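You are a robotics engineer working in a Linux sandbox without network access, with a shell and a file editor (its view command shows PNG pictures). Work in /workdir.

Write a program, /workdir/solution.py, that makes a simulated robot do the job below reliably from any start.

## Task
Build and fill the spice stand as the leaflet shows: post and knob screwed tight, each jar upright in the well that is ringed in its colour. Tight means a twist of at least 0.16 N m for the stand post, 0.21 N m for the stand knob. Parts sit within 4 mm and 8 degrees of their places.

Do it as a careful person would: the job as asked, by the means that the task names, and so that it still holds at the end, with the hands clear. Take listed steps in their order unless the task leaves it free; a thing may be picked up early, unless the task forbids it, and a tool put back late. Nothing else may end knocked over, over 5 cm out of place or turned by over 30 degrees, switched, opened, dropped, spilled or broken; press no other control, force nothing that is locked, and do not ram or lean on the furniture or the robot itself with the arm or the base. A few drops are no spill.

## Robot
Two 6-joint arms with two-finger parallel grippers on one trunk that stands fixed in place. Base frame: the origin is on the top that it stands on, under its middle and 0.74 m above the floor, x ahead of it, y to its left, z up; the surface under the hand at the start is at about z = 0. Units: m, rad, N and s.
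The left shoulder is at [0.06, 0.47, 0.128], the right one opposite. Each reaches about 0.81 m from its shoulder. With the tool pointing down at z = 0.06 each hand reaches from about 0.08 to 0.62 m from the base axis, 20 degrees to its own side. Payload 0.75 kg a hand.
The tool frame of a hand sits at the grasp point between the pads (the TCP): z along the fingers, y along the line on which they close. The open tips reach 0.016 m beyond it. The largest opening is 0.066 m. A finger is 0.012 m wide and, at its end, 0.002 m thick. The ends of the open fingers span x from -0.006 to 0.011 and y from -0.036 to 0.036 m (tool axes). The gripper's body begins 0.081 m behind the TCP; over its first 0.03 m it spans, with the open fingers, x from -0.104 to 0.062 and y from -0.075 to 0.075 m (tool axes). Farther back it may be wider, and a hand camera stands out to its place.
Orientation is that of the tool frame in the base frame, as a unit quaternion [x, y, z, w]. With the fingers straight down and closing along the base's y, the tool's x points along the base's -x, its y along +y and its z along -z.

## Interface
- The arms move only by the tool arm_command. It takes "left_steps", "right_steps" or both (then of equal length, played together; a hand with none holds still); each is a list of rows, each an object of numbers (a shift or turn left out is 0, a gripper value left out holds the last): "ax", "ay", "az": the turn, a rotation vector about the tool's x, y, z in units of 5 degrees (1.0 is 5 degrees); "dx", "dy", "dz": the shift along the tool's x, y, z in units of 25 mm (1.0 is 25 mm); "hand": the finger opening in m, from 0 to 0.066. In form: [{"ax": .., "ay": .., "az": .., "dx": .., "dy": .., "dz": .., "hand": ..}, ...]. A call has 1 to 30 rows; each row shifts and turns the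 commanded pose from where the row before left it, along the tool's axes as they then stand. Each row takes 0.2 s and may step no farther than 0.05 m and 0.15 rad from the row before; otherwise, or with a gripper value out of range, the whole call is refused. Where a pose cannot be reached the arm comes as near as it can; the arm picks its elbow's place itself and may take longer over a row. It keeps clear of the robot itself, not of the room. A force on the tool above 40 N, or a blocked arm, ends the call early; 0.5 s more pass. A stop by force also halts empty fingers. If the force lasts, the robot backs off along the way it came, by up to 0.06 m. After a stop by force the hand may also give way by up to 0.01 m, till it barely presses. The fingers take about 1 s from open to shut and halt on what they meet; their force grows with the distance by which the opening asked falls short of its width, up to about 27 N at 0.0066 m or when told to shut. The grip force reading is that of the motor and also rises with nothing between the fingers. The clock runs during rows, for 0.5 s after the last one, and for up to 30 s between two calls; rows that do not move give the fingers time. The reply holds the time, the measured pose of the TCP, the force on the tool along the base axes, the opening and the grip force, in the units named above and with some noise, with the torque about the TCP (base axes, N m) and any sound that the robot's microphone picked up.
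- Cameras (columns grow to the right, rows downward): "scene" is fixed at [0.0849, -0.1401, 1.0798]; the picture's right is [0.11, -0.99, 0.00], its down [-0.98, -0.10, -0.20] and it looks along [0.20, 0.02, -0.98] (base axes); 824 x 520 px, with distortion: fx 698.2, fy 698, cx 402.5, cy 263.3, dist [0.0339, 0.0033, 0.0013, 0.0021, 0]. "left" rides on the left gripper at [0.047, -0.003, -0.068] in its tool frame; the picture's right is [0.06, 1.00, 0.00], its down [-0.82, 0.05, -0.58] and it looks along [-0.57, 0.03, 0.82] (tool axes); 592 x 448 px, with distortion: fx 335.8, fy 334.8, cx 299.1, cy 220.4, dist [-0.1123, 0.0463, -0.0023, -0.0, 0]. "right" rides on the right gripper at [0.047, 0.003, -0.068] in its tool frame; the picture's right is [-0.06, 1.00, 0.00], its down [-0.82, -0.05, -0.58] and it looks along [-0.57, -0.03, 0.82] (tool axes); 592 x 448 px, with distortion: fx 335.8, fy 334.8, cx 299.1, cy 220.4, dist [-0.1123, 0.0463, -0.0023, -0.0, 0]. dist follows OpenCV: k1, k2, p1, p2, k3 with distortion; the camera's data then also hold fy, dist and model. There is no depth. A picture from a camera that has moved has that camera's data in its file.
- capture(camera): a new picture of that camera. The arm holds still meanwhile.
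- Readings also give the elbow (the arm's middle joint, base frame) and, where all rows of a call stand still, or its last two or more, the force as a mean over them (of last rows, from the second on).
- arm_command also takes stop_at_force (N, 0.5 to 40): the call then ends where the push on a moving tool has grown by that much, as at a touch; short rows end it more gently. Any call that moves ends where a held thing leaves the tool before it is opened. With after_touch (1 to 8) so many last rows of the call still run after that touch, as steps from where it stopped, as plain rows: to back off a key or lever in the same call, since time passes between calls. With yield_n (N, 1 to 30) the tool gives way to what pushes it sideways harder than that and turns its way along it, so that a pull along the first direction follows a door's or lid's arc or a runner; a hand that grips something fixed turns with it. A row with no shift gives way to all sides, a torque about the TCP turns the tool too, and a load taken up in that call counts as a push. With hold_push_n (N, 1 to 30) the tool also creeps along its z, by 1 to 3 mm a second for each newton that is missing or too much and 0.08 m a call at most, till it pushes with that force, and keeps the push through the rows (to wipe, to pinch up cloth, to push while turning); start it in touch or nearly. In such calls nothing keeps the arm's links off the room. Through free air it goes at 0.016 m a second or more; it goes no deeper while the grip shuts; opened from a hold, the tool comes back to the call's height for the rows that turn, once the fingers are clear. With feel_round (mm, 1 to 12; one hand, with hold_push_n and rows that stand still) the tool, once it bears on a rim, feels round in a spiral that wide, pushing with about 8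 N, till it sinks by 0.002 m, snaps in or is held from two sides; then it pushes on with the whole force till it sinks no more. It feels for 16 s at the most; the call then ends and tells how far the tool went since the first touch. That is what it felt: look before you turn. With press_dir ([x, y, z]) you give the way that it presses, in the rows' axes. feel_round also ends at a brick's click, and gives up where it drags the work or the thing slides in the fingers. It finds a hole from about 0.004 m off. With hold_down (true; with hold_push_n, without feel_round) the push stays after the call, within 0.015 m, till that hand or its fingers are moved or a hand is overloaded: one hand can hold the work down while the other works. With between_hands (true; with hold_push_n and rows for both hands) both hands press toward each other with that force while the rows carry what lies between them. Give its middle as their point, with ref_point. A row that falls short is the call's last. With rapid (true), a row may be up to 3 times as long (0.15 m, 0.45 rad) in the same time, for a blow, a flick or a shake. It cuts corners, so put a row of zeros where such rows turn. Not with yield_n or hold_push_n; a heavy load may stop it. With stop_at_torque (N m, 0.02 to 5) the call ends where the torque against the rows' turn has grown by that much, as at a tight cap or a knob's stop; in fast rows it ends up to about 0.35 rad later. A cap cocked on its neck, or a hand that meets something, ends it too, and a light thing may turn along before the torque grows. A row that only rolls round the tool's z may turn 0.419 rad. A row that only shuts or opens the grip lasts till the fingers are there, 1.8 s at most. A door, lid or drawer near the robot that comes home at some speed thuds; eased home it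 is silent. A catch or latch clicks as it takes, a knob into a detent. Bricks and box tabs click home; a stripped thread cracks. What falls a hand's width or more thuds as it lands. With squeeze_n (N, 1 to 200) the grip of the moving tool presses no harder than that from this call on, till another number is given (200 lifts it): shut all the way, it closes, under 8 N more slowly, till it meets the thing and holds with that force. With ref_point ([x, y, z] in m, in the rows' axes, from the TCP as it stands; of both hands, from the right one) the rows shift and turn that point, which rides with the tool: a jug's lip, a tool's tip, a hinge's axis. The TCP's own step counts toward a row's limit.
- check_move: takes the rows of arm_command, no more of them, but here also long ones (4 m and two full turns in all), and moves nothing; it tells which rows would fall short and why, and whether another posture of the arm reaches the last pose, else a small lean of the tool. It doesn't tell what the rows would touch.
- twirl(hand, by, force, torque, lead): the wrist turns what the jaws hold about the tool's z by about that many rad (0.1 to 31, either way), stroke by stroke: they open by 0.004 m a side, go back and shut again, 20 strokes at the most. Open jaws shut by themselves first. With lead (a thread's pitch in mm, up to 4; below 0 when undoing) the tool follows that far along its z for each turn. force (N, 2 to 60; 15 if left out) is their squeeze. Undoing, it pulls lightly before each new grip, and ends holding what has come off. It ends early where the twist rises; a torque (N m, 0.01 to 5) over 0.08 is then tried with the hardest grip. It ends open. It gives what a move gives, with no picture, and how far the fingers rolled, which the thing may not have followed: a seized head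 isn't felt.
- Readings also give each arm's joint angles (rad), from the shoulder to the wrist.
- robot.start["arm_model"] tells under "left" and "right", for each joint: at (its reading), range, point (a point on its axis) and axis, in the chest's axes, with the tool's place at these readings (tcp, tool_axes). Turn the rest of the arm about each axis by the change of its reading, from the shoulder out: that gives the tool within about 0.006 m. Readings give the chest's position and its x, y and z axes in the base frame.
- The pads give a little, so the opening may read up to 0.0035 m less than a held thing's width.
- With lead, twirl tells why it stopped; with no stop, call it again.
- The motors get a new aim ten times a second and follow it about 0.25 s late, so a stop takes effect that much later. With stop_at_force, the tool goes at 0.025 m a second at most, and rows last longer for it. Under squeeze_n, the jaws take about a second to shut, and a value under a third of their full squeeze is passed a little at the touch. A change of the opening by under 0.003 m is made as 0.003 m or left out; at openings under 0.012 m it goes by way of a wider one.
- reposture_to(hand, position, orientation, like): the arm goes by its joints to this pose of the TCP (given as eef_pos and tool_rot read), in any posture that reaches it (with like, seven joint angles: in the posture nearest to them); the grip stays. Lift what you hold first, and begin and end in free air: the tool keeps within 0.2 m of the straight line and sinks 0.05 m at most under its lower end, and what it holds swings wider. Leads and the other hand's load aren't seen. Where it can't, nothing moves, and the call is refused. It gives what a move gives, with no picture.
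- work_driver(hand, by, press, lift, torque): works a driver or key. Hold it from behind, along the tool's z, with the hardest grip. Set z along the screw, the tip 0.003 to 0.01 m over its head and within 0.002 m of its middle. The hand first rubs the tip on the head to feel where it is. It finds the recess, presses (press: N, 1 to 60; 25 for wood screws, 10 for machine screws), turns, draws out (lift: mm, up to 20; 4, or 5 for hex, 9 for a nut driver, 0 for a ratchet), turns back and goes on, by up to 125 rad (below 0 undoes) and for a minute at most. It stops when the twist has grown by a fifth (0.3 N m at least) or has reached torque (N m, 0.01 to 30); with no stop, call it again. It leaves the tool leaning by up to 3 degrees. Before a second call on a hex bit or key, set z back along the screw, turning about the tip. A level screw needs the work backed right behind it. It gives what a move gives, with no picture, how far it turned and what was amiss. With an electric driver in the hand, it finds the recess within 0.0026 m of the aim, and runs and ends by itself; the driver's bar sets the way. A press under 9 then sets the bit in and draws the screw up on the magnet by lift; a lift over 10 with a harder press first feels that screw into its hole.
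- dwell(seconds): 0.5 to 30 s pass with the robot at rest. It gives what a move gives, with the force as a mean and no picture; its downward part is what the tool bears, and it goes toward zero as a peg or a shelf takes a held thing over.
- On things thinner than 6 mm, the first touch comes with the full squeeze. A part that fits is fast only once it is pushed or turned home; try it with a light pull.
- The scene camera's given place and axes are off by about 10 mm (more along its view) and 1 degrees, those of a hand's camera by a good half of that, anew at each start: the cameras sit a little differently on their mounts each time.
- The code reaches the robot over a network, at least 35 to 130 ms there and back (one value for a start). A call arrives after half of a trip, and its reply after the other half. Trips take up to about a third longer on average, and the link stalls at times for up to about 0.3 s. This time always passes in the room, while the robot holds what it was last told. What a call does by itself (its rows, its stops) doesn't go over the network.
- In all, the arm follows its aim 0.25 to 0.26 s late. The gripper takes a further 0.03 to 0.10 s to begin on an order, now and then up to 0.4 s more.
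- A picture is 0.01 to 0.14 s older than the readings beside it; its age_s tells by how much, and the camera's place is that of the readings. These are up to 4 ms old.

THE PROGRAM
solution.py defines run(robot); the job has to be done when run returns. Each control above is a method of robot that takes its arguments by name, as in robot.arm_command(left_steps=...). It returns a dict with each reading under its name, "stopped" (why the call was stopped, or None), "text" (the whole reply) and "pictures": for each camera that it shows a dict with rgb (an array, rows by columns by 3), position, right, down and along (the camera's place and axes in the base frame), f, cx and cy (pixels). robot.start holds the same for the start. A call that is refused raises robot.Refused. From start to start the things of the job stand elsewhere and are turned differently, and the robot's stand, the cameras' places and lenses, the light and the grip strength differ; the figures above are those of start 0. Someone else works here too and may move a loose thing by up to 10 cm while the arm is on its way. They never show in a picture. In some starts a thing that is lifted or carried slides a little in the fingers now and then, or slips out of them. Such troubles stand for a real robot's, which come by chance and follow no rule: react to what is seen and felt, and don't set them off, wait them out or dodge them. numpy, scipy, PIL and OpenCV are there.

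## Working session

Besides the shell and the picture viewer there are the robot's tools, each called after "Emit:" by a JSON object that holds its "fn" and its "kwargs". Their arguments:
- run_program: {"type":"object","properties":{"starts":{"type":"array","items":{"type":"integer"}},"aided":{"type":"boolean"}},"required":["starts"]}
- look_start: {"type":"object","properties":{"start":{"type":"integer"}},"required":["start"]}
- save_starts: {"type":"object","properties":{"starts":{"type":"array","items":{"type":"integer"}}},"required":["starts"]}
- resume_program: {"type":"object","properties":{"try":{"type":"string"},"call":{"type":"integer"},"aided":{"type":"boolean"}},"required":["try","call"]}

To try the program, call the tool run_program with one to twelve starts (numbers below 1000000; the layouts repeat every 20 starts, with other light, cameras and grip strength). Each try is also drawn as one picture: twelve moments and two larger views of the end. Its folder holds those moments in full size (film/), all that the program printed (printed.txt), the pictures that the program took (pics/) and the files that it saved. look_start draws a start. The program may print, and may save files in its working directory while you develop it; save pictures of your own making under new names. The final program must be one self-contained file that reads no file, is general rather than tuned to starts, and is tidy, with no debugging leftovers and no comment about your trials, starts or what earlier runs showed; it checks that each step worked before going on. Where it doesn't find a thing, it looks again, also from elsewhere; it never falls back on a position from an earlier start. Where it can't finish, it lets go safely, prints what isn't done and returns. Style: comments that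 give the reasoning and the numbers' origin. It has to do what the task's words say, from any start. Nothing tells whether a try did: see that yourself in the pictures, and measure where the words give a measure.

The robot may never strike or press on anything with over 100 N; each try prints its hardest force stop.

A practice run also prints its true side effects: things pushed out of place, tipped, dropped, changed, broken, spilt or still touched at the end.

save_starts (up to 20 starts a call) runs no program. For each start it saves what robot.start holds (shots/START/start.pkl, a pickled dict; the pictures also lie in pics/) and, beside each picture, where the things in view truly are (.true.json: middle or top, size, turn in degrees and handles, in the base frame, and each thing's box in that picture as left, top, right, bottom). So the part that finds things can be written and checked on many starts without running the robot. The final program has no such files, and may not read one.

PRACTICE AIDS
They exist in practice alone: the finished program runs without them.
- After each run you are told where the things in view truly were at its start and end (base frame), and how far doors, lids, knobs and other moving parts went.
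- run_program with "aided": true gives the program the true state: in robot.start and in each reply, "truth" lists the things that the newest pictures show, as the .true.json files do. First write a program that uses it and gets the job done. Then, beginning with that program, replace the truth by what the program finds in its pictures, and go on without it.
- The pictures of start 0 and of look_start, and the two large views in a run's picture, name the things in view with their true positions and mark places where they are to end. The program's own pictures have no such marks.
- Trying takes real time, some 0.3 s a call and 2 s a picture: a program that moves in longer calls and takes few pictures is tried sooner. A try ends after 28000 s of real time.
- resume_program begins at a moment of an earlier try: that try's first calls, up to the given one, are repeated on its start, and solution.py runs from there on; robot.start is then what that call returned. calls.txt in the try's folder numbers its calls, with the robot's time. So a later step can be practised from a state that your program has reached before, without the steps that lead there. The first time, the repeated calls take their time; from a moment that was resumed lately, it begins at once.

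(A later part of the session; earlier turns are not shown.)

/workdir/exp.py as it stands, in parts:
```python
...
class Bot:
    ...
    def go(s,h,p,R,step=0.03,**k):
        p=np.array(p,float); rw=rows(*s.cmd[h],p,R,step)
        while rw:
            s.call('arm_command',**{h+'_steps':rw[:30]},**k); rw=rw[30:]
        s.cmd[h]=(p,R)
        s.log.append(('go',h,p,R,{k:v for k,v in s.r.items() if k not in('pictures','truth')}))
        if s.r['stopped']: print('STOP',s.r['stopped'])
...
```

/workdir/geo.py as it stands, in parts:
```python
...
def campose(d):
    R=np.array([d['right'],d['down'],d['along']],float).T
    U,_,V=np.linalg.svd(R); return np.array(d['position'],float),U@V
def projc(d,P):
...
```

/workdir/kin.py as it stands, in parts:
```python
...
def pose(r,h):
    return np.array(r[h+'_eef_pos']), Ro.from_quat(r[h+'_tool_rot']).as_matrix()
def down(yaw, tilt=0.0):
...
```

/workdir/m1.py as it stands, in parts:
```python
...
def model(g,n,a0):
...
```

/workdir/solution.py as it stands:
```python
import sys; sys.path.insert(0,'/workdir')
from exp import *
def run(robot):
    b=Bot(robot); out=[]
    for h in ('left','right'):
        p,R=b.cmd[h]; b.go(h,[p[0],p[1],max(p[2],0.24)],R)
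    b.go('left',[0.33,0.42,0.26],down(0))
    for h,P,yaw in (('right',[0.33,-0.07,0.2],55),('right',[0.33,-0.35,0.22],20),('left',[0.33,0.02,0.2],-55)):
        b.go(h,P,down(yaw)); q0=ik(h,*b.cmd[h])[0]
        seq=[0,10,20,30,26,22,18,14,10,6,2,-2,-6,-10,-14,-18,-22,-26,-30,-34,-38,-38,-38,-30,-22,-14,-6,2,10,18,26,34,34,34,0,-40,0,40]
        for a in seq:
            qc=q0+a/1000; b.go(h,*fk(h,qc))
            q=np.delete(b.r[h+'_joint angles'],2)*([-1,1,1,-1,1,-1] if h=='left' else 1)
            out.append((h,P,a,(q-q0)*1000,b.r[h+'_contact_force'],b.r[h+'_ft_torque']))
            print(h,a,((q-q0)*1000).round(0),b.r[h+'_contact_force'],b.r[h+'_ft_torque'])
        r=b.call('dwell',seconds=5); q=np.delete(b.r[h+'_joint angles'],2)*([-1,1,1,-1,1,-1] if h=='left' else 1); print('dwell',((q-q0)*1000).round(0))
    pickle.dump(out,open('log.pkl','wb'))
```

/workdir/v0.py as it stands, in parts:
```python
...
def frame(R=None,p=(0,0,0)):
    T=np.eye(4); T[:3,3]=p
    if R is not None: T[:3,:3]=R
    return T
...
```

```bash
mkdir -p /workdir/src; cd /workdir; cat > src/a_base.py <<'EOF'
"""Build and fill the spice stand.

The leaflet's order: post onto the foot, six jars into the foot, tier onto the post, knob onto
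the post, five jars into the tier.

The arms' readings are millimetres and degrees off, so the program first calibrates each hand:
its camera against its fingers, and its joints against the coloured rings of the foot. Every part
is then found by fitting its outline to a hand camera's picture: before it is gripped, while it
is held, and after it is let go.

Lengths are in m and angles in rad. A pose is a 4 x 4 matrix. The parts' sizes and colours were
measured in the hand cameras' pictures, the gripper's in the robot's description and in pictures.
"""
import itertools

import cv2
import numpy as np
from scipy.optimize import least_squares
from scipy.spatial.transform import Rotation

UP = np.array([0.0, 0.0, 1.0])
DEG = np.pi / 180


class Trouble(Exception):
    """A step did not work; the message says what was seen or felt."""


# ---------------------------------------------------------------------------------------------
# Poses

def pose(rot=None, at=(0, 0, 0)):
    T = np.eye(4)
    T[:3, 3] = at
    if rot is not None:
        T[:3, :3] = rot
    return T


def shift(x=0.0, y=0.0, z=0.0):
    return pose(at=(x, y, z))


def rot_y(a):
    return np.array([[np.cos(a), 0, np.sin(a)], [0, 1, 0], [-np.sin(a), 0, np.cos(a)]])


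def rot_z(a):
    return np.array([[np.cos(a), -np.sin(a), 0], [np.sin(a), np.cos(a), 0], [0, 0, 1]])


def inverse(T):
    return pose(T[:3, :3].T, -T[:3, :3].T @ T[:3, 3])


def apply(T, points):
    return np.asarray(points) @ T[:3, :3].T + T[:3, 3]


def from_vector(x):
    """The pose of a shift x[:3] and a rotation vector x[3:]."""
    return pose(cv2.Rodrigues(np.array(x[3:], float))[0], x[:3])


def to_vector(T):
    return np.r_[T[:3, 3], Rotation.from_matrix(T[:3, :3]).as_rotvec()]


def blend(A, B, share):
    """The pose that lies this share of the way from A to B."""
    turn = to_vector(inverse(A) @ B)[3:] * share
    return pose(A[:3, :3] @ cv2.Rodrigues(turn)[0], A[:3, 3] + share * (B[:3, 3] - A[:3, 3]))


def unit(v):
    return v / (np.linalg.norm(v, axis=-1, keepdims=True) + 1e-12)


def wrap(a):
    return (a + np.pi) % (2 * np.pi) - np.pi


def bearing(v):
    return np.arctan2(v[1], v[0])


def lean(T):
    """The angle between a pose's z axis and the vertical."""
    return np.arccos(np.clip(T[2, 2], -1, 1))


def apart(A, B):
    """The distance between two poses, seen from above."""
    return np.linalg.norm(A[:2, 3] - B[:2, 3])


def turn_onto(a, b):
    """The smallest rotation that takes the direction a to the direction b."""
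    axis = np.cross(a, b)
    return cv2.Rodrigues(unit(axis) * np.arctan2(np.linalg.norm(axis), a @ b))[0]


def circle(n):
    a = np.linspace(0, 2 * np.pi, n, endpoint=False)
    return np.c_[np.cos(a), np.sin(a), np.zeros(n)]


def facing(heading, tilt=0.0):
    """Tool axes with the fingers down and the camera looking toward `heading`; a positive
    `tilt` swings the fingertips that way too. The pads stay upright."""
    return rot_z(heading) @ rot_y(-tilt) @ np.diag([-1.0, 1.0, -1.0])


EOF
cat > src/b_parts.py <<'EOF'
# ---------------------------------------------------------------------------------------------
# What the parts look like

# Mean RGB of each surface in the hand cameras' pictures.
PAINTS = {
    "green": (50, 98, 47), "white": (175, 168, 155), "red": (135, 36, 30),
    "blue": (38, 65, 125), "yellow": (185, 148, 42), "brown": (88, 60, 42),
    "pink": (175, 102, 118), "orange": (180, 85, 30), "purple": (88, 52, 118),
    "black": (40, 39, 38), "teal": (38, 105, 102), "wood": (126, 94, 54),
    "steel": (108, 106, 102), "finger": (30, 29, 28),
}


def tint(rgb):
    """Colour without brightness. The 6 grey levels added keep dark, grainy pixels neutral."""
    rgb = np.asarray(rgb, np.float32) + 6
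    return rgb / rgb.sum(-1, keepdims=True)


def likeness(rgb, paint):
    """0 to 1: how well pixels match a paint. Colour casts move the tint by up to 0.03 and thin
    or glossy faces as much again; light and shade change the brightness by a factor of two."""
    paint = np.asarray(paint, np.float32)
    off_tint = ((tint(rgb) - tint(paint)) ** 2).sum(-1) / 0.065 ** 2
    off_light = np.log((rgb.sum(-1) + 30) / (paint.sum(-1) + 30)) ** 2 / 0.5 ** 2
    return np.nan_to_num(np.exp(-0.5 * (off_tint + off_light)))


# Each model below tells, for an eye at a given place in its frame, the edges that show: points
# on them, their directions, the direction into the painted side, and that side's paint.

class Plate:
    """A round plate with ringed wells. Its frame is in the middle of its top face, turned as in
    the leaflet's view from above."""
    RING_IN, RING_OUT = 0.0232, 0.0284
    behind = PAINTS["wood"]

    def __init__(self, name, colours, first, pitch, radius, height, depth):
        self.name, self.colours = name, colours
        self.radius, self.height, self.depth = radius, height, depth
        self.wells = dict(zip(colours, pitch * circle(len(colours)) @ rot_z(first).T))

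    def edges(self, eye):
        out = np.tile(circle(48), (len(self.colours), 1))
        middles = np.repeat(list(self.wells.values()), 48, axis=0)
        paints = np.repeat([PAINTS[c] for c in self.colours], 48, axis=0)
        return middles + self.RING_OUT * out, np.cross(UP, out), -out, paints


class Turned:
    """A part that is round about its z axis, with its frame in the middle of its underside.
    `outline` runs from the bottom up as (radius, height, paint of the face that follows), in mm;
    glass and faces of no fixed look have no paint."""
    behind = None

    def __init__(self, name, outline):
        self.name = name
        self.corners = np.array([(r, z) for r, z, _ in outline]) / 1000
        self.paints = [paint for _, _, paint in outline]
        self.radius, self.height = self.corners.max(axis=0)

    def radius_at(self, z):
        r, h = self.corners.T
        return np.interp(z, h + 1e-7 * np.arange(len(h)), r, left=0, right=0)

    def hides(self, points, eye):
        """Whether the part stands between these points and the eye."""
        steps = np.arange(0.001, 0.12, 0.002)[:, None]
        way = points[:, None] + steps * unit(eye - points)[:, None]
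        inside = np.hypot(way[..., 0], way[..., 1]) < self.radius_at(way[..., 2]) - 0.0003
        return inside.any(axis=1)

    def faces(self, eye, n):
        """For each face: points round its two ends, and which of them look toward the eye."""
        out = circle(n) @ rot_z(bearing(eye)).T
        for (r0, z0), (r1, z1), paint in zip(self.corners, self.corners[1:], self.paints):
            low, high = r0 * out + z0 * UP, r1 * out + z1 * UP
            front = (((z1 - z0) * out + (r0 - r1) * UP) * (eye - low)).sum(axis=1) > 0
            yield low, high, front, paint

    def edges(self, eye, n=48):
        found = []
        faces = list(self.faces(eye, n))
        for face, next_face in zip(faces, faces[1:]):
            rim = face[1]
            for (low, high, front, paint), other, sign in ((face, next_face, -1),
                                                           (next_face, face, 1)):
                # A rim shows where the next face is turned away or has another paint.
                shows = front & (~other[2] | (other[3] != paint))
                if paint and shows.any():
                    found.append((rim[shows], unit(np.cross(UP, rim))[shows],
                                  sign * unit(high - low)[shows], paint))
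        far = np.hypot(eye[0], eye[1])
        for (r0, z0), (r1, z1), paint in zip(self.corners, self.corners[1:], self.paints):
            if paint and r0 == r1 and far > 1.05 * r0:
                z = np.arange(z0 + 0.0015, z1 - 0.001, 0.12 / n)[:, None]
                for sign in (1, -1):
                    out = rot_z(bearing(eye) + sign * np.arccos(r0 / far))[:, 0]
                    found.append((r0 * out + z * UP, 0 * z + UP, 0 * z - out, paint))
        points, along, inward = (np.vstack([f[i] for f in found]) for i in range(3))
        paints = np.vstack([np.tile(PAINTS[f[3]], (len(f[0]), 1)) for f in found])
        seen = ~self.hides(points, eye)
        return points[seen], along[seen], inward[seen], paints[seen]

    def patches(self, eye):
        """Points in the middle of the painted faces that show, and their paints."""
        found = [(low[front] + share * (high - low)[front], paint)
                 for low, high, front, paint in self.faces(eye, 10) for share in (0.25, 0.75)
                 if paint and np.linalg.norm(high[0] - low[0]) > 0.009]
        points = np.vstack([f[0] for f in found])
        paints = np.vstack([np.tile(PAINTS[f[1]], (len(f[0]), 1)) for f in found])
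        seen = ~self.hides(points, eye)
        return points[seen], paints[seen]


class Fingers:
    """The two fingers at a given opening, in the tool frame. Each is a wedge that widens and
    thickens from its tip back; its inner face slopes away from the middle."""
    TIP = 0.0146
    behind = None

    def __init__(self, gap):
        self.gap = gap

    def section(self, back, side):
        """One finger's corners this far back from its tip: inner far, inner near, outer near,
        outer far (near is the camera's side)."""
        far, near = -0.0011 - 0.361 * back, 0.0088 + 0.202 * back
        inner = self.gap / 2 - 0.0001 + 0.102 * back
        outer = self.gap / 2 + min(0.0018 + 0.441 * back, 0.030)
        return np.array([(x, side * y, self.TIP - back) for x, y in
                         ((far, inner), (near, inner), (near, outer), (far, outer))])

    def edges(self, eye):
        found = []
        for side in (1, -1):
            tip, back = self.section(0, side), self.section(0.045, side)
            for a, b, inward, n in ((tip[0], back[0], (0, side, 0), 20),
                                    (tip[0], tip[1], (0, side, 0), 10),
                                    (tip[2], back[2], (-1, 0, 0), 20)):
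                share = np.linspace(0.1, 0.9, n)[:, None]
                found.append((a + share * (b - a), 0 * share + unit(b - a), 0 * share + inward))
        points, along, inward = (np.vstack([f[i] for f in found]) for i in range(3))
        return points, along, inward, np.tile(PAINTS["finger"], (len(points), 1))


FOOT = Plate("foot", ("green", "white", "red", "blue", "yellow", "brown"), first=0.0,
             pitch=0.066, radius=0.098, height=0.030, depth=0.018)
TIER = Plate("tier", ("pink", "orange", "purple", "black", "teal"), first=18 * DEG,
             pitch=0.057, radius=0.088, height=0.020, depth=0.014)
POST = Turned("post", [(0, 0, None), (11, 0, "wood"), (11, 101, None), (21, 101, "steel"),
                       (21, 105, "steel"), (4, 105, None), (4, 139, None), (0, 139, None)])
KNOB = Turned("knob", [(0, 0, "black"), (10, 0, "black"), (10, 18, "black"), (16, 18, "black"),
                       (16, 34, "black"), (13, 37, "black"), (0, 37, None)])
JARS = {c: Turned(c + " jar", [(0, 0, None), (20, 0, None), (20, 13, c), (20, 48, None),
                               (19.5, 58, c), (19.5, 75, c), (18, 76.5, c), (0, 76.5, None)])
        for c in FOOT.colours + TIER.colours}


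EOF
cat > src/c_vision.py <<'EOF'
# ---------------------------------------------------------------------------------------------
# Finding and measuring parts in pictures

class View:
    """One picture. `pose` is the camera's, with x to the right, y down and z along the view."""

    def __init__(self, picture):
        self.lens = {k: picture[k] for k in ("f", "fy", "cx", "cy", "dist")}
        self.rgb = cv2.GaussianBlur(picture["rgb"].astype(np.float32), (0, 0), 0.6)
        u, _, v = np.linalg.svd(np.array([picture[k] for k in ("right", "down", "along")]).T)
        self.pose = pose(u @ v, picture["position"])

    def project(self, points):
        """Pixels of points given in the camera's frame; those far out of view land outside."""
        depth = np.maximum(points[..., 2], 1e-3)
        x, y = np.clip(points[..., 0] / depth, -2, 2), np.clip(points[..., 1] / depth, -2, 2)
        k1, k2, p1, p2, k3 = self.lens["dist"]
        r = x * x + y * y
        gain = 1 + r * (k1 + r * (k2 + r * k3))
        u = x * gain + 2 * p1 * x * y + p2 * (r + 2 * x * x)
        v = y * gain + p1 * (r + 2 * y * y) + 2 * p2 * x * y
        return np.stack([self.lens["cx"] + self.lens["f"] * u,
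                         self.lens["cy"] + self.lens["fy"] * v], axis=-1)

    def pixels(self, points):
        return self.project(apply(inverse(self.pose), points))

    def colours(self, pixels, image=None):
        """The picture at these pixels (rows by columns by 2); NaN where nothing can be seen."""
        return cv2.remap(self.rgb if image is None else image, pixels.astype(np.float32), None,
                         cv2.INTER_LINEAR, borderValue=(np.nan,) * 4)

    def blank(self, points):
        """Blot out the convex thing with these corners, so that its edges mislead no fit."""
        mask = np.zeros(self.rgb.shape[:2], np.uint8)
        hull = cv2.convexHull(self.pixels(points).round().astype(np.int32))
        cv2.fillConvexPoly(mask, hull, 1)
        self.rgb[cv2.dilate(mask, np.ones((5, 5), np.uint8)) > 0] = np.nan


def edge_pixels(view, to_camera, points, along, inward):
    """Where edge points fall in the picture, and the normals there, away from the paint."""
    at = view.project(to_camera(points))
    along = unit(view.project(to_camera(points + 1e-4 * along)) - at)
    normal = np.stack([-along[..., 1], along[..., 0]], axis=-1)
    inward = view.project(to_camera(points + 1e-3 * inward)) - at
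    return at, normal * -np.sign((normal * inward).sum(-1, keepdims=True))


def nearest_edges(view, at, normal, reach, paints, behind):
    """Look up to `reach` pixels along each normal for a step with the right paint on its inner
    side. Gives each step's offset, its merit (0 to 1), and whether that place was in sight."""
    s = np.arange(-reach - 2.5, reach + 2.6, 0.5)
    line = at[:, None] + s[:, None] * normal[:, None]
    across = (normal[:, ::-1] * (1, -1))[:, None]
    rgb = sum(view.colours(line + k * across) for k in (-1, 0, 1)) / 3
    step = np.nan_to_num(np.linalg.norm(rgb[:, 4:] - rgb[:, :-4], axis=2))[:, 2:-2]
    before, here, after = step[:, :-2], step[:, 1:-1], step[:, 2:]
    inner, outer, s = rgb[:, 1:-9], rgb[:, 9:-1], s[5:-5]
    # A step of a tenth of the brightness is a full edge: grain stays below a third of that.
    contrast = np.minimum(here / (0.05 * np.linalg.norm(inner + outer, axis=2) + 4), 1)
    merit = ((here > before) & (here >= after)) * contrast ** 2 * likeness(inner, paints[:, None])
    if behind is not None:
        merit *= np.sqrt(likeness(outer, behind))
    merit = np.nan_to_num(merit)
    best = np.arange(len(at)), (merit * np.exp(-0.5 * (s / reach) ** 2)).argmax(axis=1)
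    vertex = (before - after)[best] / ((before - 2 * here + after)[best] - 1e-6)
    in_sight = np.isfinite(rgb[:, len(s) // 2 + 2:len(s) // 2 + 9, 0]).all(axis=1)
    return s[best[1]] + 0.25 * vertex, merit[best], in_sight


class Fit:
    """A model's pose in a picture: how many of its edge points were met within a pixel, which
    share of those in sight that is, and the covariance of the pose in the model's own frame."""

    def __init__(self, T, hits=0, share=0.0, covariance=None):
        self.pose, self.hits, self.share, self.covariance = T, hits, share, covariance


def fit_edges(view, model, guess, spread, reaches=(6, 4, 2.5, 1.5)):
    """Draw the model's edges onto the picture's. `spread` tells how far, in the model's frame,
    each of the six pose values may be from the guess."""
    start, spread, x = inverse(view.pose) @ guess, np.array(spread, float), np.zeros(6)
    for reach in reaches:
        T = start @ from_vector(x)
        points, along, inward, paints = model.edges(inverse(T)[:3, 3])
        at, normal = edge_pixels(view, lambda p: apply(T, p), points, along, inward)
        offset, merit, in_sight = nearest_edges(view, at, normal, reach, paints, model.behind)
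        met = merit > 0.15
        if met.sum() < 12:
            return Fit(guess)
        points, normal, seen = points[met], normal[met], (at + offset[:, None] * normal)[met]

        def misses(x):
            return ((view.project(apply(start @ from_vector(x), points)) - seen) * normal).sum(1)

        miss = misses(x)
        slope = np.array([misses(x + 1e-5 * e) - miss for e in np.eye(6)]).T / 1e-5
        change = np.zeros(6)
        for width in (reach, reach / 2, reach / 3, reach / 4):
            # Neighbouring points share their errors, so each counts as good to 1 px only.
            weight = np.sqrt(merit[met]) / (1 + ((miss + slope @ change) / width) ** 2)
            knowledge = (slope.T * weight) @ slope + np.diag(spread ** -2)
            change = -np.linalg.solve(knowledge, (slope.T * weight) @ miss + x / spread ** 2)
        x = x + change
    hits = int((abs(misses(x)) < 1).sum())
    return Fit(guess @ from_vector(x), hits, hits / max(in_sight.sum(), hits, 1),
               np.linalg.inv(knowledge))


def ring_candidates(top, colour, cell):
    """The likeliest middles (cell indices, merit) of a ring in a picture taken as from above."""
    off = np.nan_to_num(tint(top) - tint(PAINTS["wood"]))
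    paint = tint(PAINTS[colour]) - tint(PAINTS["wood"])
    length = np.linalg.norm(paint)
    # A thin ring blurs into the wood round it: rate each pixel as a mixture of the two.
    along = off @ (paint / length)
    aside = (off ** 2).sum(-1) - along ** 2
    share = np.clip(along / length, 0, 1) * np.exp(-0.5 * aside / (0.025 + 0.15 * length) ** 2)
    share = np.pad(share, 20)
    widened = cv2.dilate(share, np.ones((3, 3)))

    def moved(image, by):
        i, j = 20 + np.round(by[:2] / cell).astype(int)
        return image[i:i + top.shape[0], j:j + top.shape[1]]

    # In each direction the paint must be on the ring and neither inside nor outside it.
    merit = sum(np.clip(moved(widened, 0.0258 * d) - 0.1 - np.maximum(
        moved(share, 0.017 * d), moved(share, 0.034 * d)), 0, 0.3) for d in circle(16)) / 4.8
    merit = cv2.GaussianBlur(merit, (0, 0), 1)
    peaks = np.argwhere((merit == cv2.dilate(merit, np.ones((15, 15)))) & (merit > 0.2))
    return sorted(((p, merit[tuple(p)]) for p in peaks), key=lambda c: -c[1])[:4]


def find_plate(view, plate, height, region):
    """Search a region (x from, x to, y from, y to) for a level plate with its top at about this
    height. The vivid rings give the guess; all the rings give the fit."""
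    cell = 0.002
    x, y = np.meshgrid(np.arange(*region[:2], cell), np.arange(*region[2:], cell), indexing="ij")
    top = view.colours(view.pixels(np.stack([x, y, 0 * x + height], axis=-1)))
    rings = [(complex(*plate.wells[c][:2]), complex(x[tuple(p)], y[tuple(p)]), merit)
             for c in plate.colours if c not in ("white", "black", "brown")
             for p, merit in ring_candidates(top, c, cell)]
    guesses = {}
    for (well_a, seen_a, _), (well_b, seen_b, _) in itertools.combinations(rings, 2):
        turn = (seen_b - seen_a) / (well_b - well_a) if well_a != well_b else 0
        if 0.8 < abs(turn) < 1.25:
            middle = seen_a - turn * well_a
            agree = tuple(r for r in rings if abs(middle + turn * r[0] - r[1]) < 0.012)
            guesses[agree] = pose(rot_z(np.angle(turn)), (middle.real, middle.imag, height))
    fits = [Fit(None)]
    for agree in sorted(guesses, key=lambda g: -sum(r[2] ** 2 for r in g))[:3]:
        wells = np.array([(r[0].real, r[0].imag, 0) for r in agree])
        seen = view.pixels([(r[1].real, r[1].imag, height) for r in agree])

        def misses(v):
            drawn = view.pixels(apply(guesses[agree] @ from_vector(v), wells))
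            return np.r_[(drawn - seen).ravel(), v[2] / 0.02, v[3:5] / 0.04]

        guess = guesses[agree] @ from_vector(least_squares(misses, np.zeros(6)).x)
        fits.append(fit_edges(view, plate, guess, [0.03] * 3 + [0.1] * 3, (8, 5, 3, 2, 1.5)))
    return max(fits, key=lambda f: f.hits)


def edge_maps(view, scale):
    """The picture at a smaller scale, and its edges (0 to 1) in eight directions, spread by a
    pixel so that a guess which is half a grid step off still meets them."""
    small = cv2.resize(view.rgb, None, fx=scale, fy=scale, interpolation=cv2.INTER_AREA)
    light = np.log(small + 20)
    du, dv = (np.nan_to_num(cv2.Sobel(light, -1, *d)) / 4 for d in ((1, 0), (0, 1)))
    maps = []
    for c, s, _ in circle(16)[:8]:
        across = np.linalg.norm(c * du + s * dv, axis=2)
        along = np.linalg.norm(s * du - c * dv, axis=2)
        maps.append(cv2.dilate(np.clip((across - 2 * along - 0.03) / 0.12, 0, 1), np.ones((3, 3))))
    return small, np.array(maps)


def rate_guesses(view, part, feet, axes, step):
    """Rate (0 to 1) many guesses of a turned part's place and axis by their edges and paint."""
    to_camera = inverse(view.pose)
    feet, axes = apply(to_camera, feet), axes @ to_camera[:3, :3].T
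    middles = feet + axes * part.height / 2
    distance = np.linalg.norm(middles, axis=1)
    scale = min(1.0, 2.2 * np.median(distance) / (step * view.lens["f"]))
    small, maps = edge_maps(view, scale)
    ratings = np.zeros(len(feet))
    in_view = (abs(view.project(middles) / view.rgb.shape[1::-1] - 0.5) < 0.6).all(axis=1)
    # The part looks the same from all round, so guesses seen at one elevation share one outline.
    rise = -(middles * axes).sum(axis=1) / distance
    toward = unit(-middles - (rise * distance)[:, None] * axes)
    frames = np.stack([toward, np.cross(axes, toward), axes], axis=1)
    band = np.round(np.arcsin(np.clip(rise, -1, 1)) / (8 * DEG))
    for b in np.unique(band[in_view]):
        k = np.flatnonzero(in_view & (band == b))[:30000]
        eye = np.median(distance[k]) * rot_y(-b * 8 * DEG)[:, 0] + UP * part.height / 2

        def placed(points):
            return feet[k, None] + points @ frames[k]

        points, paints = part.patches(eye)
        if len(points) < 2:
            continue
        rgb = view.colours((view.project(placed(points)) + 0.5) * scale - 0.5, small)
        # A few unseen points are always counted, so that a sliver of a part can't rate well.
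        paint = likeness(rgb, paints).sum(axis=1) / (np.isfinite(rgb[..., 0]).sum(axis=1) + 3)
        k, paint = k[paint > 0.2], paint[paint > 0.2]
        if len(k):
            at, normal = edge_pixels(view, placed, *part.edges(eye, 24)[:3])
            at = (at + 0.5) * scale - 0.5
            seen = np.isfinite(view.colours(at, small)[..., 0])
            u, v = np.clip(at.round(), 0, np.array(small.shape[1::-1]) - 1).astype(int).T
            way = np.round(np.arctan2(normal[..., 1], normal[..., 0]) / (np.pi / 8)).astype(int)
            edges = (maps[way.T % 8, v, u].T * seen).sum(axis=1) / (seen.sum(axis=1) + 8)
            ratings[k] = edges * np.sqrt(paint)
    return ratings


def paint_seen(view, part, T):
    """How well the faces of a part at this pose match its paint, and which jar colour is nearest
    to them."""
    points, paints = part.patches(apply(inverse(T), view.pose[:3, 3]))
    rgb = view.colours(view.pixels(apply(T, points))[None])[0] if len(points) else np.zeros((0, 3))
    seen = np.isfinite(rgb[:, 0])
    if seen.sum() < 3:
        return 0.0, None
    nearest = max(JARS, key=lambda c: likeness(rgb[seen], PAINTS[c]).mean())
    return likeness(rgb[seen], paints[seen]).mean(), nearest


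def find_turned(view, part, feet, axes, step, spread):
    """The best fit of a turned part among guesses that lie about `step` apart, or None."""
    ratings = rate_guesses(view, part, feet, axes, step)
    fits = []
    for _ in range(4):
        k = ratings.argmax()
        if ratings[k] < 0.15:
            break
        guess = pose(turn_onto(UP, axes[k]), feet[k])
        reach = max(3.0, step * view.lens["f"] / np.linalg.norm(feet[k] - view.pose[:3, 3]))
        fit = fit_edges(view, part, guess, spread, (reach, reach / 2 + 1, 3, 2, 1.5))
        fit.paint, colour = paint_seen(view, part, fit.pose)
        if fit.hits >= 25 and fit.paint > 0.3 and JARS.get(colour if part in JARS.values() else None, part) is part:
            fits.append(fit)
            if fit.share > 0.75:
                break
        tops_apart = np.linalg.norm(feet - feet[k] + part.height * (axes - axes[k]), axis=1)
        ratings[np.maximum(np.linalg.norm(feet - feet[k], axis=1), tops_apart) < 2.1 * step] = 0
    return max(fits, key=lambda f: f.share * f.paint ** 0.5, default=None)


EOF
cat > build.sh <<'EOF'
#!/bin/bash
cd /workdir; cat src/*.py > lib.py; cp lib.py solution.py; [ -n "$1" ] && cat "$1" >> solution.py; python3 -m py_compile solution.py
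EOF
chmod +x build.sh; ./build.sh
cat > dbg.py <<'EOF'
import pickle, json, time, sys, glob
from lib import *
np.set_printoptions(precision=4, suppress=True, linewidth=200)
def M(ims,c,out,sc=0.75,rot=True):
    ims=[cv2.resize(np.ascontiguousarray((i[::-1,::-1] if rot else i)[:,:,::-1]),None,fx=sc,fy=sc,interpolation=cv2.INTER_AREA if sc<1 else cv2.INTER_CUBIC) for i in ims]
    while len(ims)%c: ims.append(ims[0]*0)
    cv2.imwrite(out,np.vstack([np.hstack(ims[i:i+c]) for i in range(0,len(ims),c)]))
def draw(im,v,model,T,col=(0,255,255),sc=1):
    P=model.edges(apply(inverse(T),v.pose[:3,3]))[0]
    for q in v.pixels(apply(T,P)): cv2.circle(im,tuple(((q+.5)*sc-.5).round().astype(int).tolist()),1,col,-1)
def big(rgb,sc=2): return cv2.resize(rgb,None,fx=sc,fy=sc,interpolation=cv2.INTER_CUBIC)
def loadpic(path):
    d=json.load(open(path[:-4]+'.json')); d['rgb']=cv2.imread(path)[:,:,::-1].copy(); return d
def readpose(r,h): return pose(Rotation.from_quat(r[h+'_tool_rot']).as_matrix(),r[h+'_eef_pos'])
def grid(x0,x1,y0,y1,z,step):
    x,y=np.meshgrid(np.arange(x0,x1,step),np.arange(y0,y1,step)); F=np.c_[x.ravel(),y.ravel(),0*x.ravel()+z]; return F,0*F+UP
EOF
cat > t6.py <<'EOF'
from dbg import *
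# finger fit from the start pictures of all layouts
ims=[]
for s in range(20):
    d=pickle.load(open(f'shots/{s}/start.pkl','rb'))
    for h in ('left','right'):
        v=View(d['pictures'][h]); T=readpose(d,h)
        t=time.time()
        fs=[fit_edges(v,Fingers(0.066),T@shift(x,y,0),[0.01]*3+[0.008]*3,(30,20,12,6,3,1.5)) for x,y in ((0,0),(.008,0),(-.008,0),(0,.008),(0,-.008))]
        f=max(fs,key=lambda f:f.hits); e=to_vector(inverse(T)@f.pose)
        print(s,h,[x.hits for x in fs],round(f.share,2),(e[:3]*1000).round(1),(e[3:]/DEG).round(2),(np.sqrt(np.diag(f.covariance))*1000).round(1),round(time.time()-t,2))
EOF
python3 t6.py
```

```text
0 left [95, 17, 68, 95, 66] 0.98 [-1.7  3.9  0.9] [-0.18  0.57  0.47] [0.1 0.1 0.1 3.8 3.9 3. ] 0.05
0 right [92, 19, 39, 92, 6] 0.99 [-1.5  4.3 -4.7] [ 0.05 -0.13 -0.17] [0.1 0.1 0.1 3.6 3.5 2.8] 0.05
1 left [95, 60, 68, 40, 46] 0.99 [ 0.7 -0.   0.3] [0.23 0.13 0.21] [0.1 0.1 0.2 3.7 3.8 2.7] 0.05
1 right [91, 27, 45, 52, 61] 0.94 [-1.5  0.3  0. ] [-0.12  0.36  0.11] [0.1 0.1 0.2 3.8 3.7 2.8] 0.05
2 left [99, 42, 30, 66, 51] 0.99 [-3.3  0.3  3.1] [ 0.1  -0.09  0.2 ] [0.1 0.1 0.2 3.8 3.2 2.8] 0.05
2 right [43, 65, 22, 27, 41] 0.75 [ 9.4 -3.  -6.2] [-0.21  0.59  0.06] [0.1 0.2 0.6 4.  4.6 7.1] 0.05
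3 left [100, 26, 48, 59, 45] 1.0 [-2.6  1.2  5.3] [0.29 0.05 0.38] [0.1 0.1 0.2 3.6 3.3 2.6] 0.05
3 right [95, 9, 41, 75, 38] 0.96 [-4.   2.4  7.4] [-0.62  0.39 -0.03] [0.1 0.1 0.2 4.2 3.7 3.1] 0.05
4 left [93, 0, 93, 30, 93] 0.99 [-2.3 -1.7 -5.8] [ 0.26 -0.03  0.09] [0.1 0.1 0.1 3.5 3.4 2.8] 0.05
4 right [87, 87, 42, 87, 87] 1.0 [  5.4   3.1 -11.2] [-0.15  0.21 -0.14] [0.1 0.1 0.1 3.1 3.5 2.3] 0.05
5 left [74, 31, 60, 12, 73] 0.77 [-2.2 -4.8 -1.5] [-0.15 -0.17  0.9 ] [0.1 0.1 0.2 4.9 5.1 3.7] 0.05
5 right [79, 17, 56, 31, 70] 0.79 [-5.2 -2.5  3.4] [-0.36  0.06  1.26] [0.1 0.1 0.3 5.5 4.7 4. ] 0.05
6 left [65, 87, 64, 38, 87] 0.98 [ 3.9 -1.2 -8.2] [ 0.68 -0.08  0.15] [0.1 0.1 0.1 3.7 4.1 2.7] 0.05
6 right [95, 24, 68, 21, 95] 0.98 [-1.8 -4.7  1.2] [-0.03  0.26 -0.06] [0.1 0.1 0.2 3.9 3.5 3. ] 0.05
7 left [43, 39, 23, 25, 43] 0.48 [ 7.4 -4.4 -7.7] [-0.08 -0.12  0.24] [0.1 0.1 0.4 4.1 4.9 4.6] 0.05
7 right [39, 9, 29, 26, 68] 0.77 [ -1.1  -5.5 -13.4] [-0.22  0.29 -0.07] [0.1 0.1 0.2 4.3 4.1 3.3] 0.05
8 left [99, 30, 99, 73, 54] 0.99 [-7.4  2.1 12.3] [ 0.2  -0.24  0.16] [0.1 0.1 0.2 3.8 3.6 2.9] 0.05
8 right [95, 20, 43, 78, 14] 0.95 [-5.8  2.9 10. ] [ 0.01  0.37 -0.42] [0.1 0.1 0.2 4.3 3.5 3.2] 0.05
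9 left [11, 36, 30, 24, 32] 0.4 [ 8.3 -5.1 -2.4] [-0.38 -0.42  0.62] [0.2 0.2 0.5 5.5 6.6 6.3] 0.05
9 right [72, 36, 56, 21, 98] 0.99 [-1.9 -5.6  6.6] [-0.38  0.36  0.27] [0.1 0.1 0.2 3.7 3.4 2.7] 0.05
10 left [95, 95, 19, 39, 95] 0.99 [ 2.9 -3.2  0.7] [-0.01  0.19  0.11] [0.1 0.1 0.1 3.5 3.4 2.3] 0.05
10 right [92, 92, 41, 46, 40] 0.97 [3.6 0.  1.3] [-0.09  0.29 -0.29] [0.1 0.1 0.2 3.7 3.6 2.4] 0.05
11 left [59, 30, 44, 33, 59] 0.63 [-4.4 -2.  -6.9] [-0.7   0.05  1.46] [0.1 0.1 0.3 5.1 5.4 4.3] 0.05
11 right [95, 95, 53, 68, 33] 0.98 [2.4 0.2 5.1] [ 0.11  0.49 -0.47] [0.1 0.1 0.2 3.7 3.7 2.4] 0.05
12 left [60, 24, 98, 55, 36] 0.99 [-5.6  3.9  1.7] [ 0.3   0.44 -0.3 ] [0.1 0.1 0.2 3.9 3.5 3.2] 0.05
12 right [43, 66, 40, 21, 93] 0.95 [ 0.4 -4.9  5.7] [-0.14  0.67 -0.65] [0.1 0.1 0.2 4.2 3.9 2.8] 0.05
13 left [98, 23, 43, 98, 18] 0.98 [-3.9  4.   6.7] [ 0.71  0.49 -0.03] [0.1 0.1 0.2 3.9 3.5 3. ] 0.05
13 right [32, 22, 21, 39, 19] 0.44 [ 8.   9.7 -6.3] [-0.07 -0.01 -0.13] [0.2 0.2 0.8 4.8 5.5 7.2] 0.05
14 left [43, 88, 23, 38, 25] 0.98 [ 7.4  1.3 -5.3] [ 0.14  0.6  -0.5 ] [0.1 0.1 0.1 3.4 3.8 2.3] 0.05
14 right [90, 60, 65, 46, 90] 0.98 [ 3.3 -2.1 -3.9] [-0.61  0.37 -0.01] [0.1 0.1 0.1 3.7 3.8 2.7] 0.05
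15 left [99, 25, 93, 63, 60] 0.99 [-2.5  0.9  5. ] [-0.17  0.74  0.13] [0.1 0.1 0.2 3.7 3.2 2.6] 0.05
15 right [96, 19, 96, 65, 58] 0.96 [-3.6 -0.4  6.7] [-0.05  0.49 -0.32] [0.1 0.1 0.2 3.9 3.3 2.9] 0.05
16 left [99, 23, 70, 54, 66] 0.99 [-1.5 -0.8  4.5] [0.44 0.19 0.02] [0.1 0.1 0.2 3.7 3.2 2.6] 0.05
16 right [54, 71, 44, 54, 44] 0.76 [2.5 2.  0.3] [0.01 0.37 0.75] [0.1 0.1 0.3 5.4 4.4 3. ] 0.05
17 left [59, 27, 91, 59, 57] 0.95 [-2.6 -2.3 -0.9] [-0.32 -0.06  0.07] [0.1 0.1 0.2 3.9 3.7 2.9] 0.05
17 right [96, 38, 66, 74, 65] 0.96 [-3.9  0.2  7.7] [ 0.03 -0.38  0.05] [0.1 0.1 0.2 4.1 3.5 2.9] 0.04
18 left [93, 41, 42, 93, 0] 0.95 [0.2 3.1 2.5] [0.07 0.35 0.07] [0.1 0.1 0.2 3.6 3.5 2.5] 0.04
18 right [83, 83, 42, 57, 58] 0.85 [-0.6  2.5  6. ] [-0.03  0.28  1.02] [0.1 0.1 0.3 5.  4.3 3. ] 0.05
19 left [100, 100, 47, 55, 40] 1.0 [-1.6 -0.   8.6] [-0.22  0.34  0.28] [0.1 0.1 0.2 3.8 3.5 2.6] 0.05
19 right [43, 75, 40, 42, 32] 0.79 [4.3 3.1 1.9] [0.04 0.19 0.72] [0.1 0.1 0.2 5.  4.6 2.8] 0.05
```

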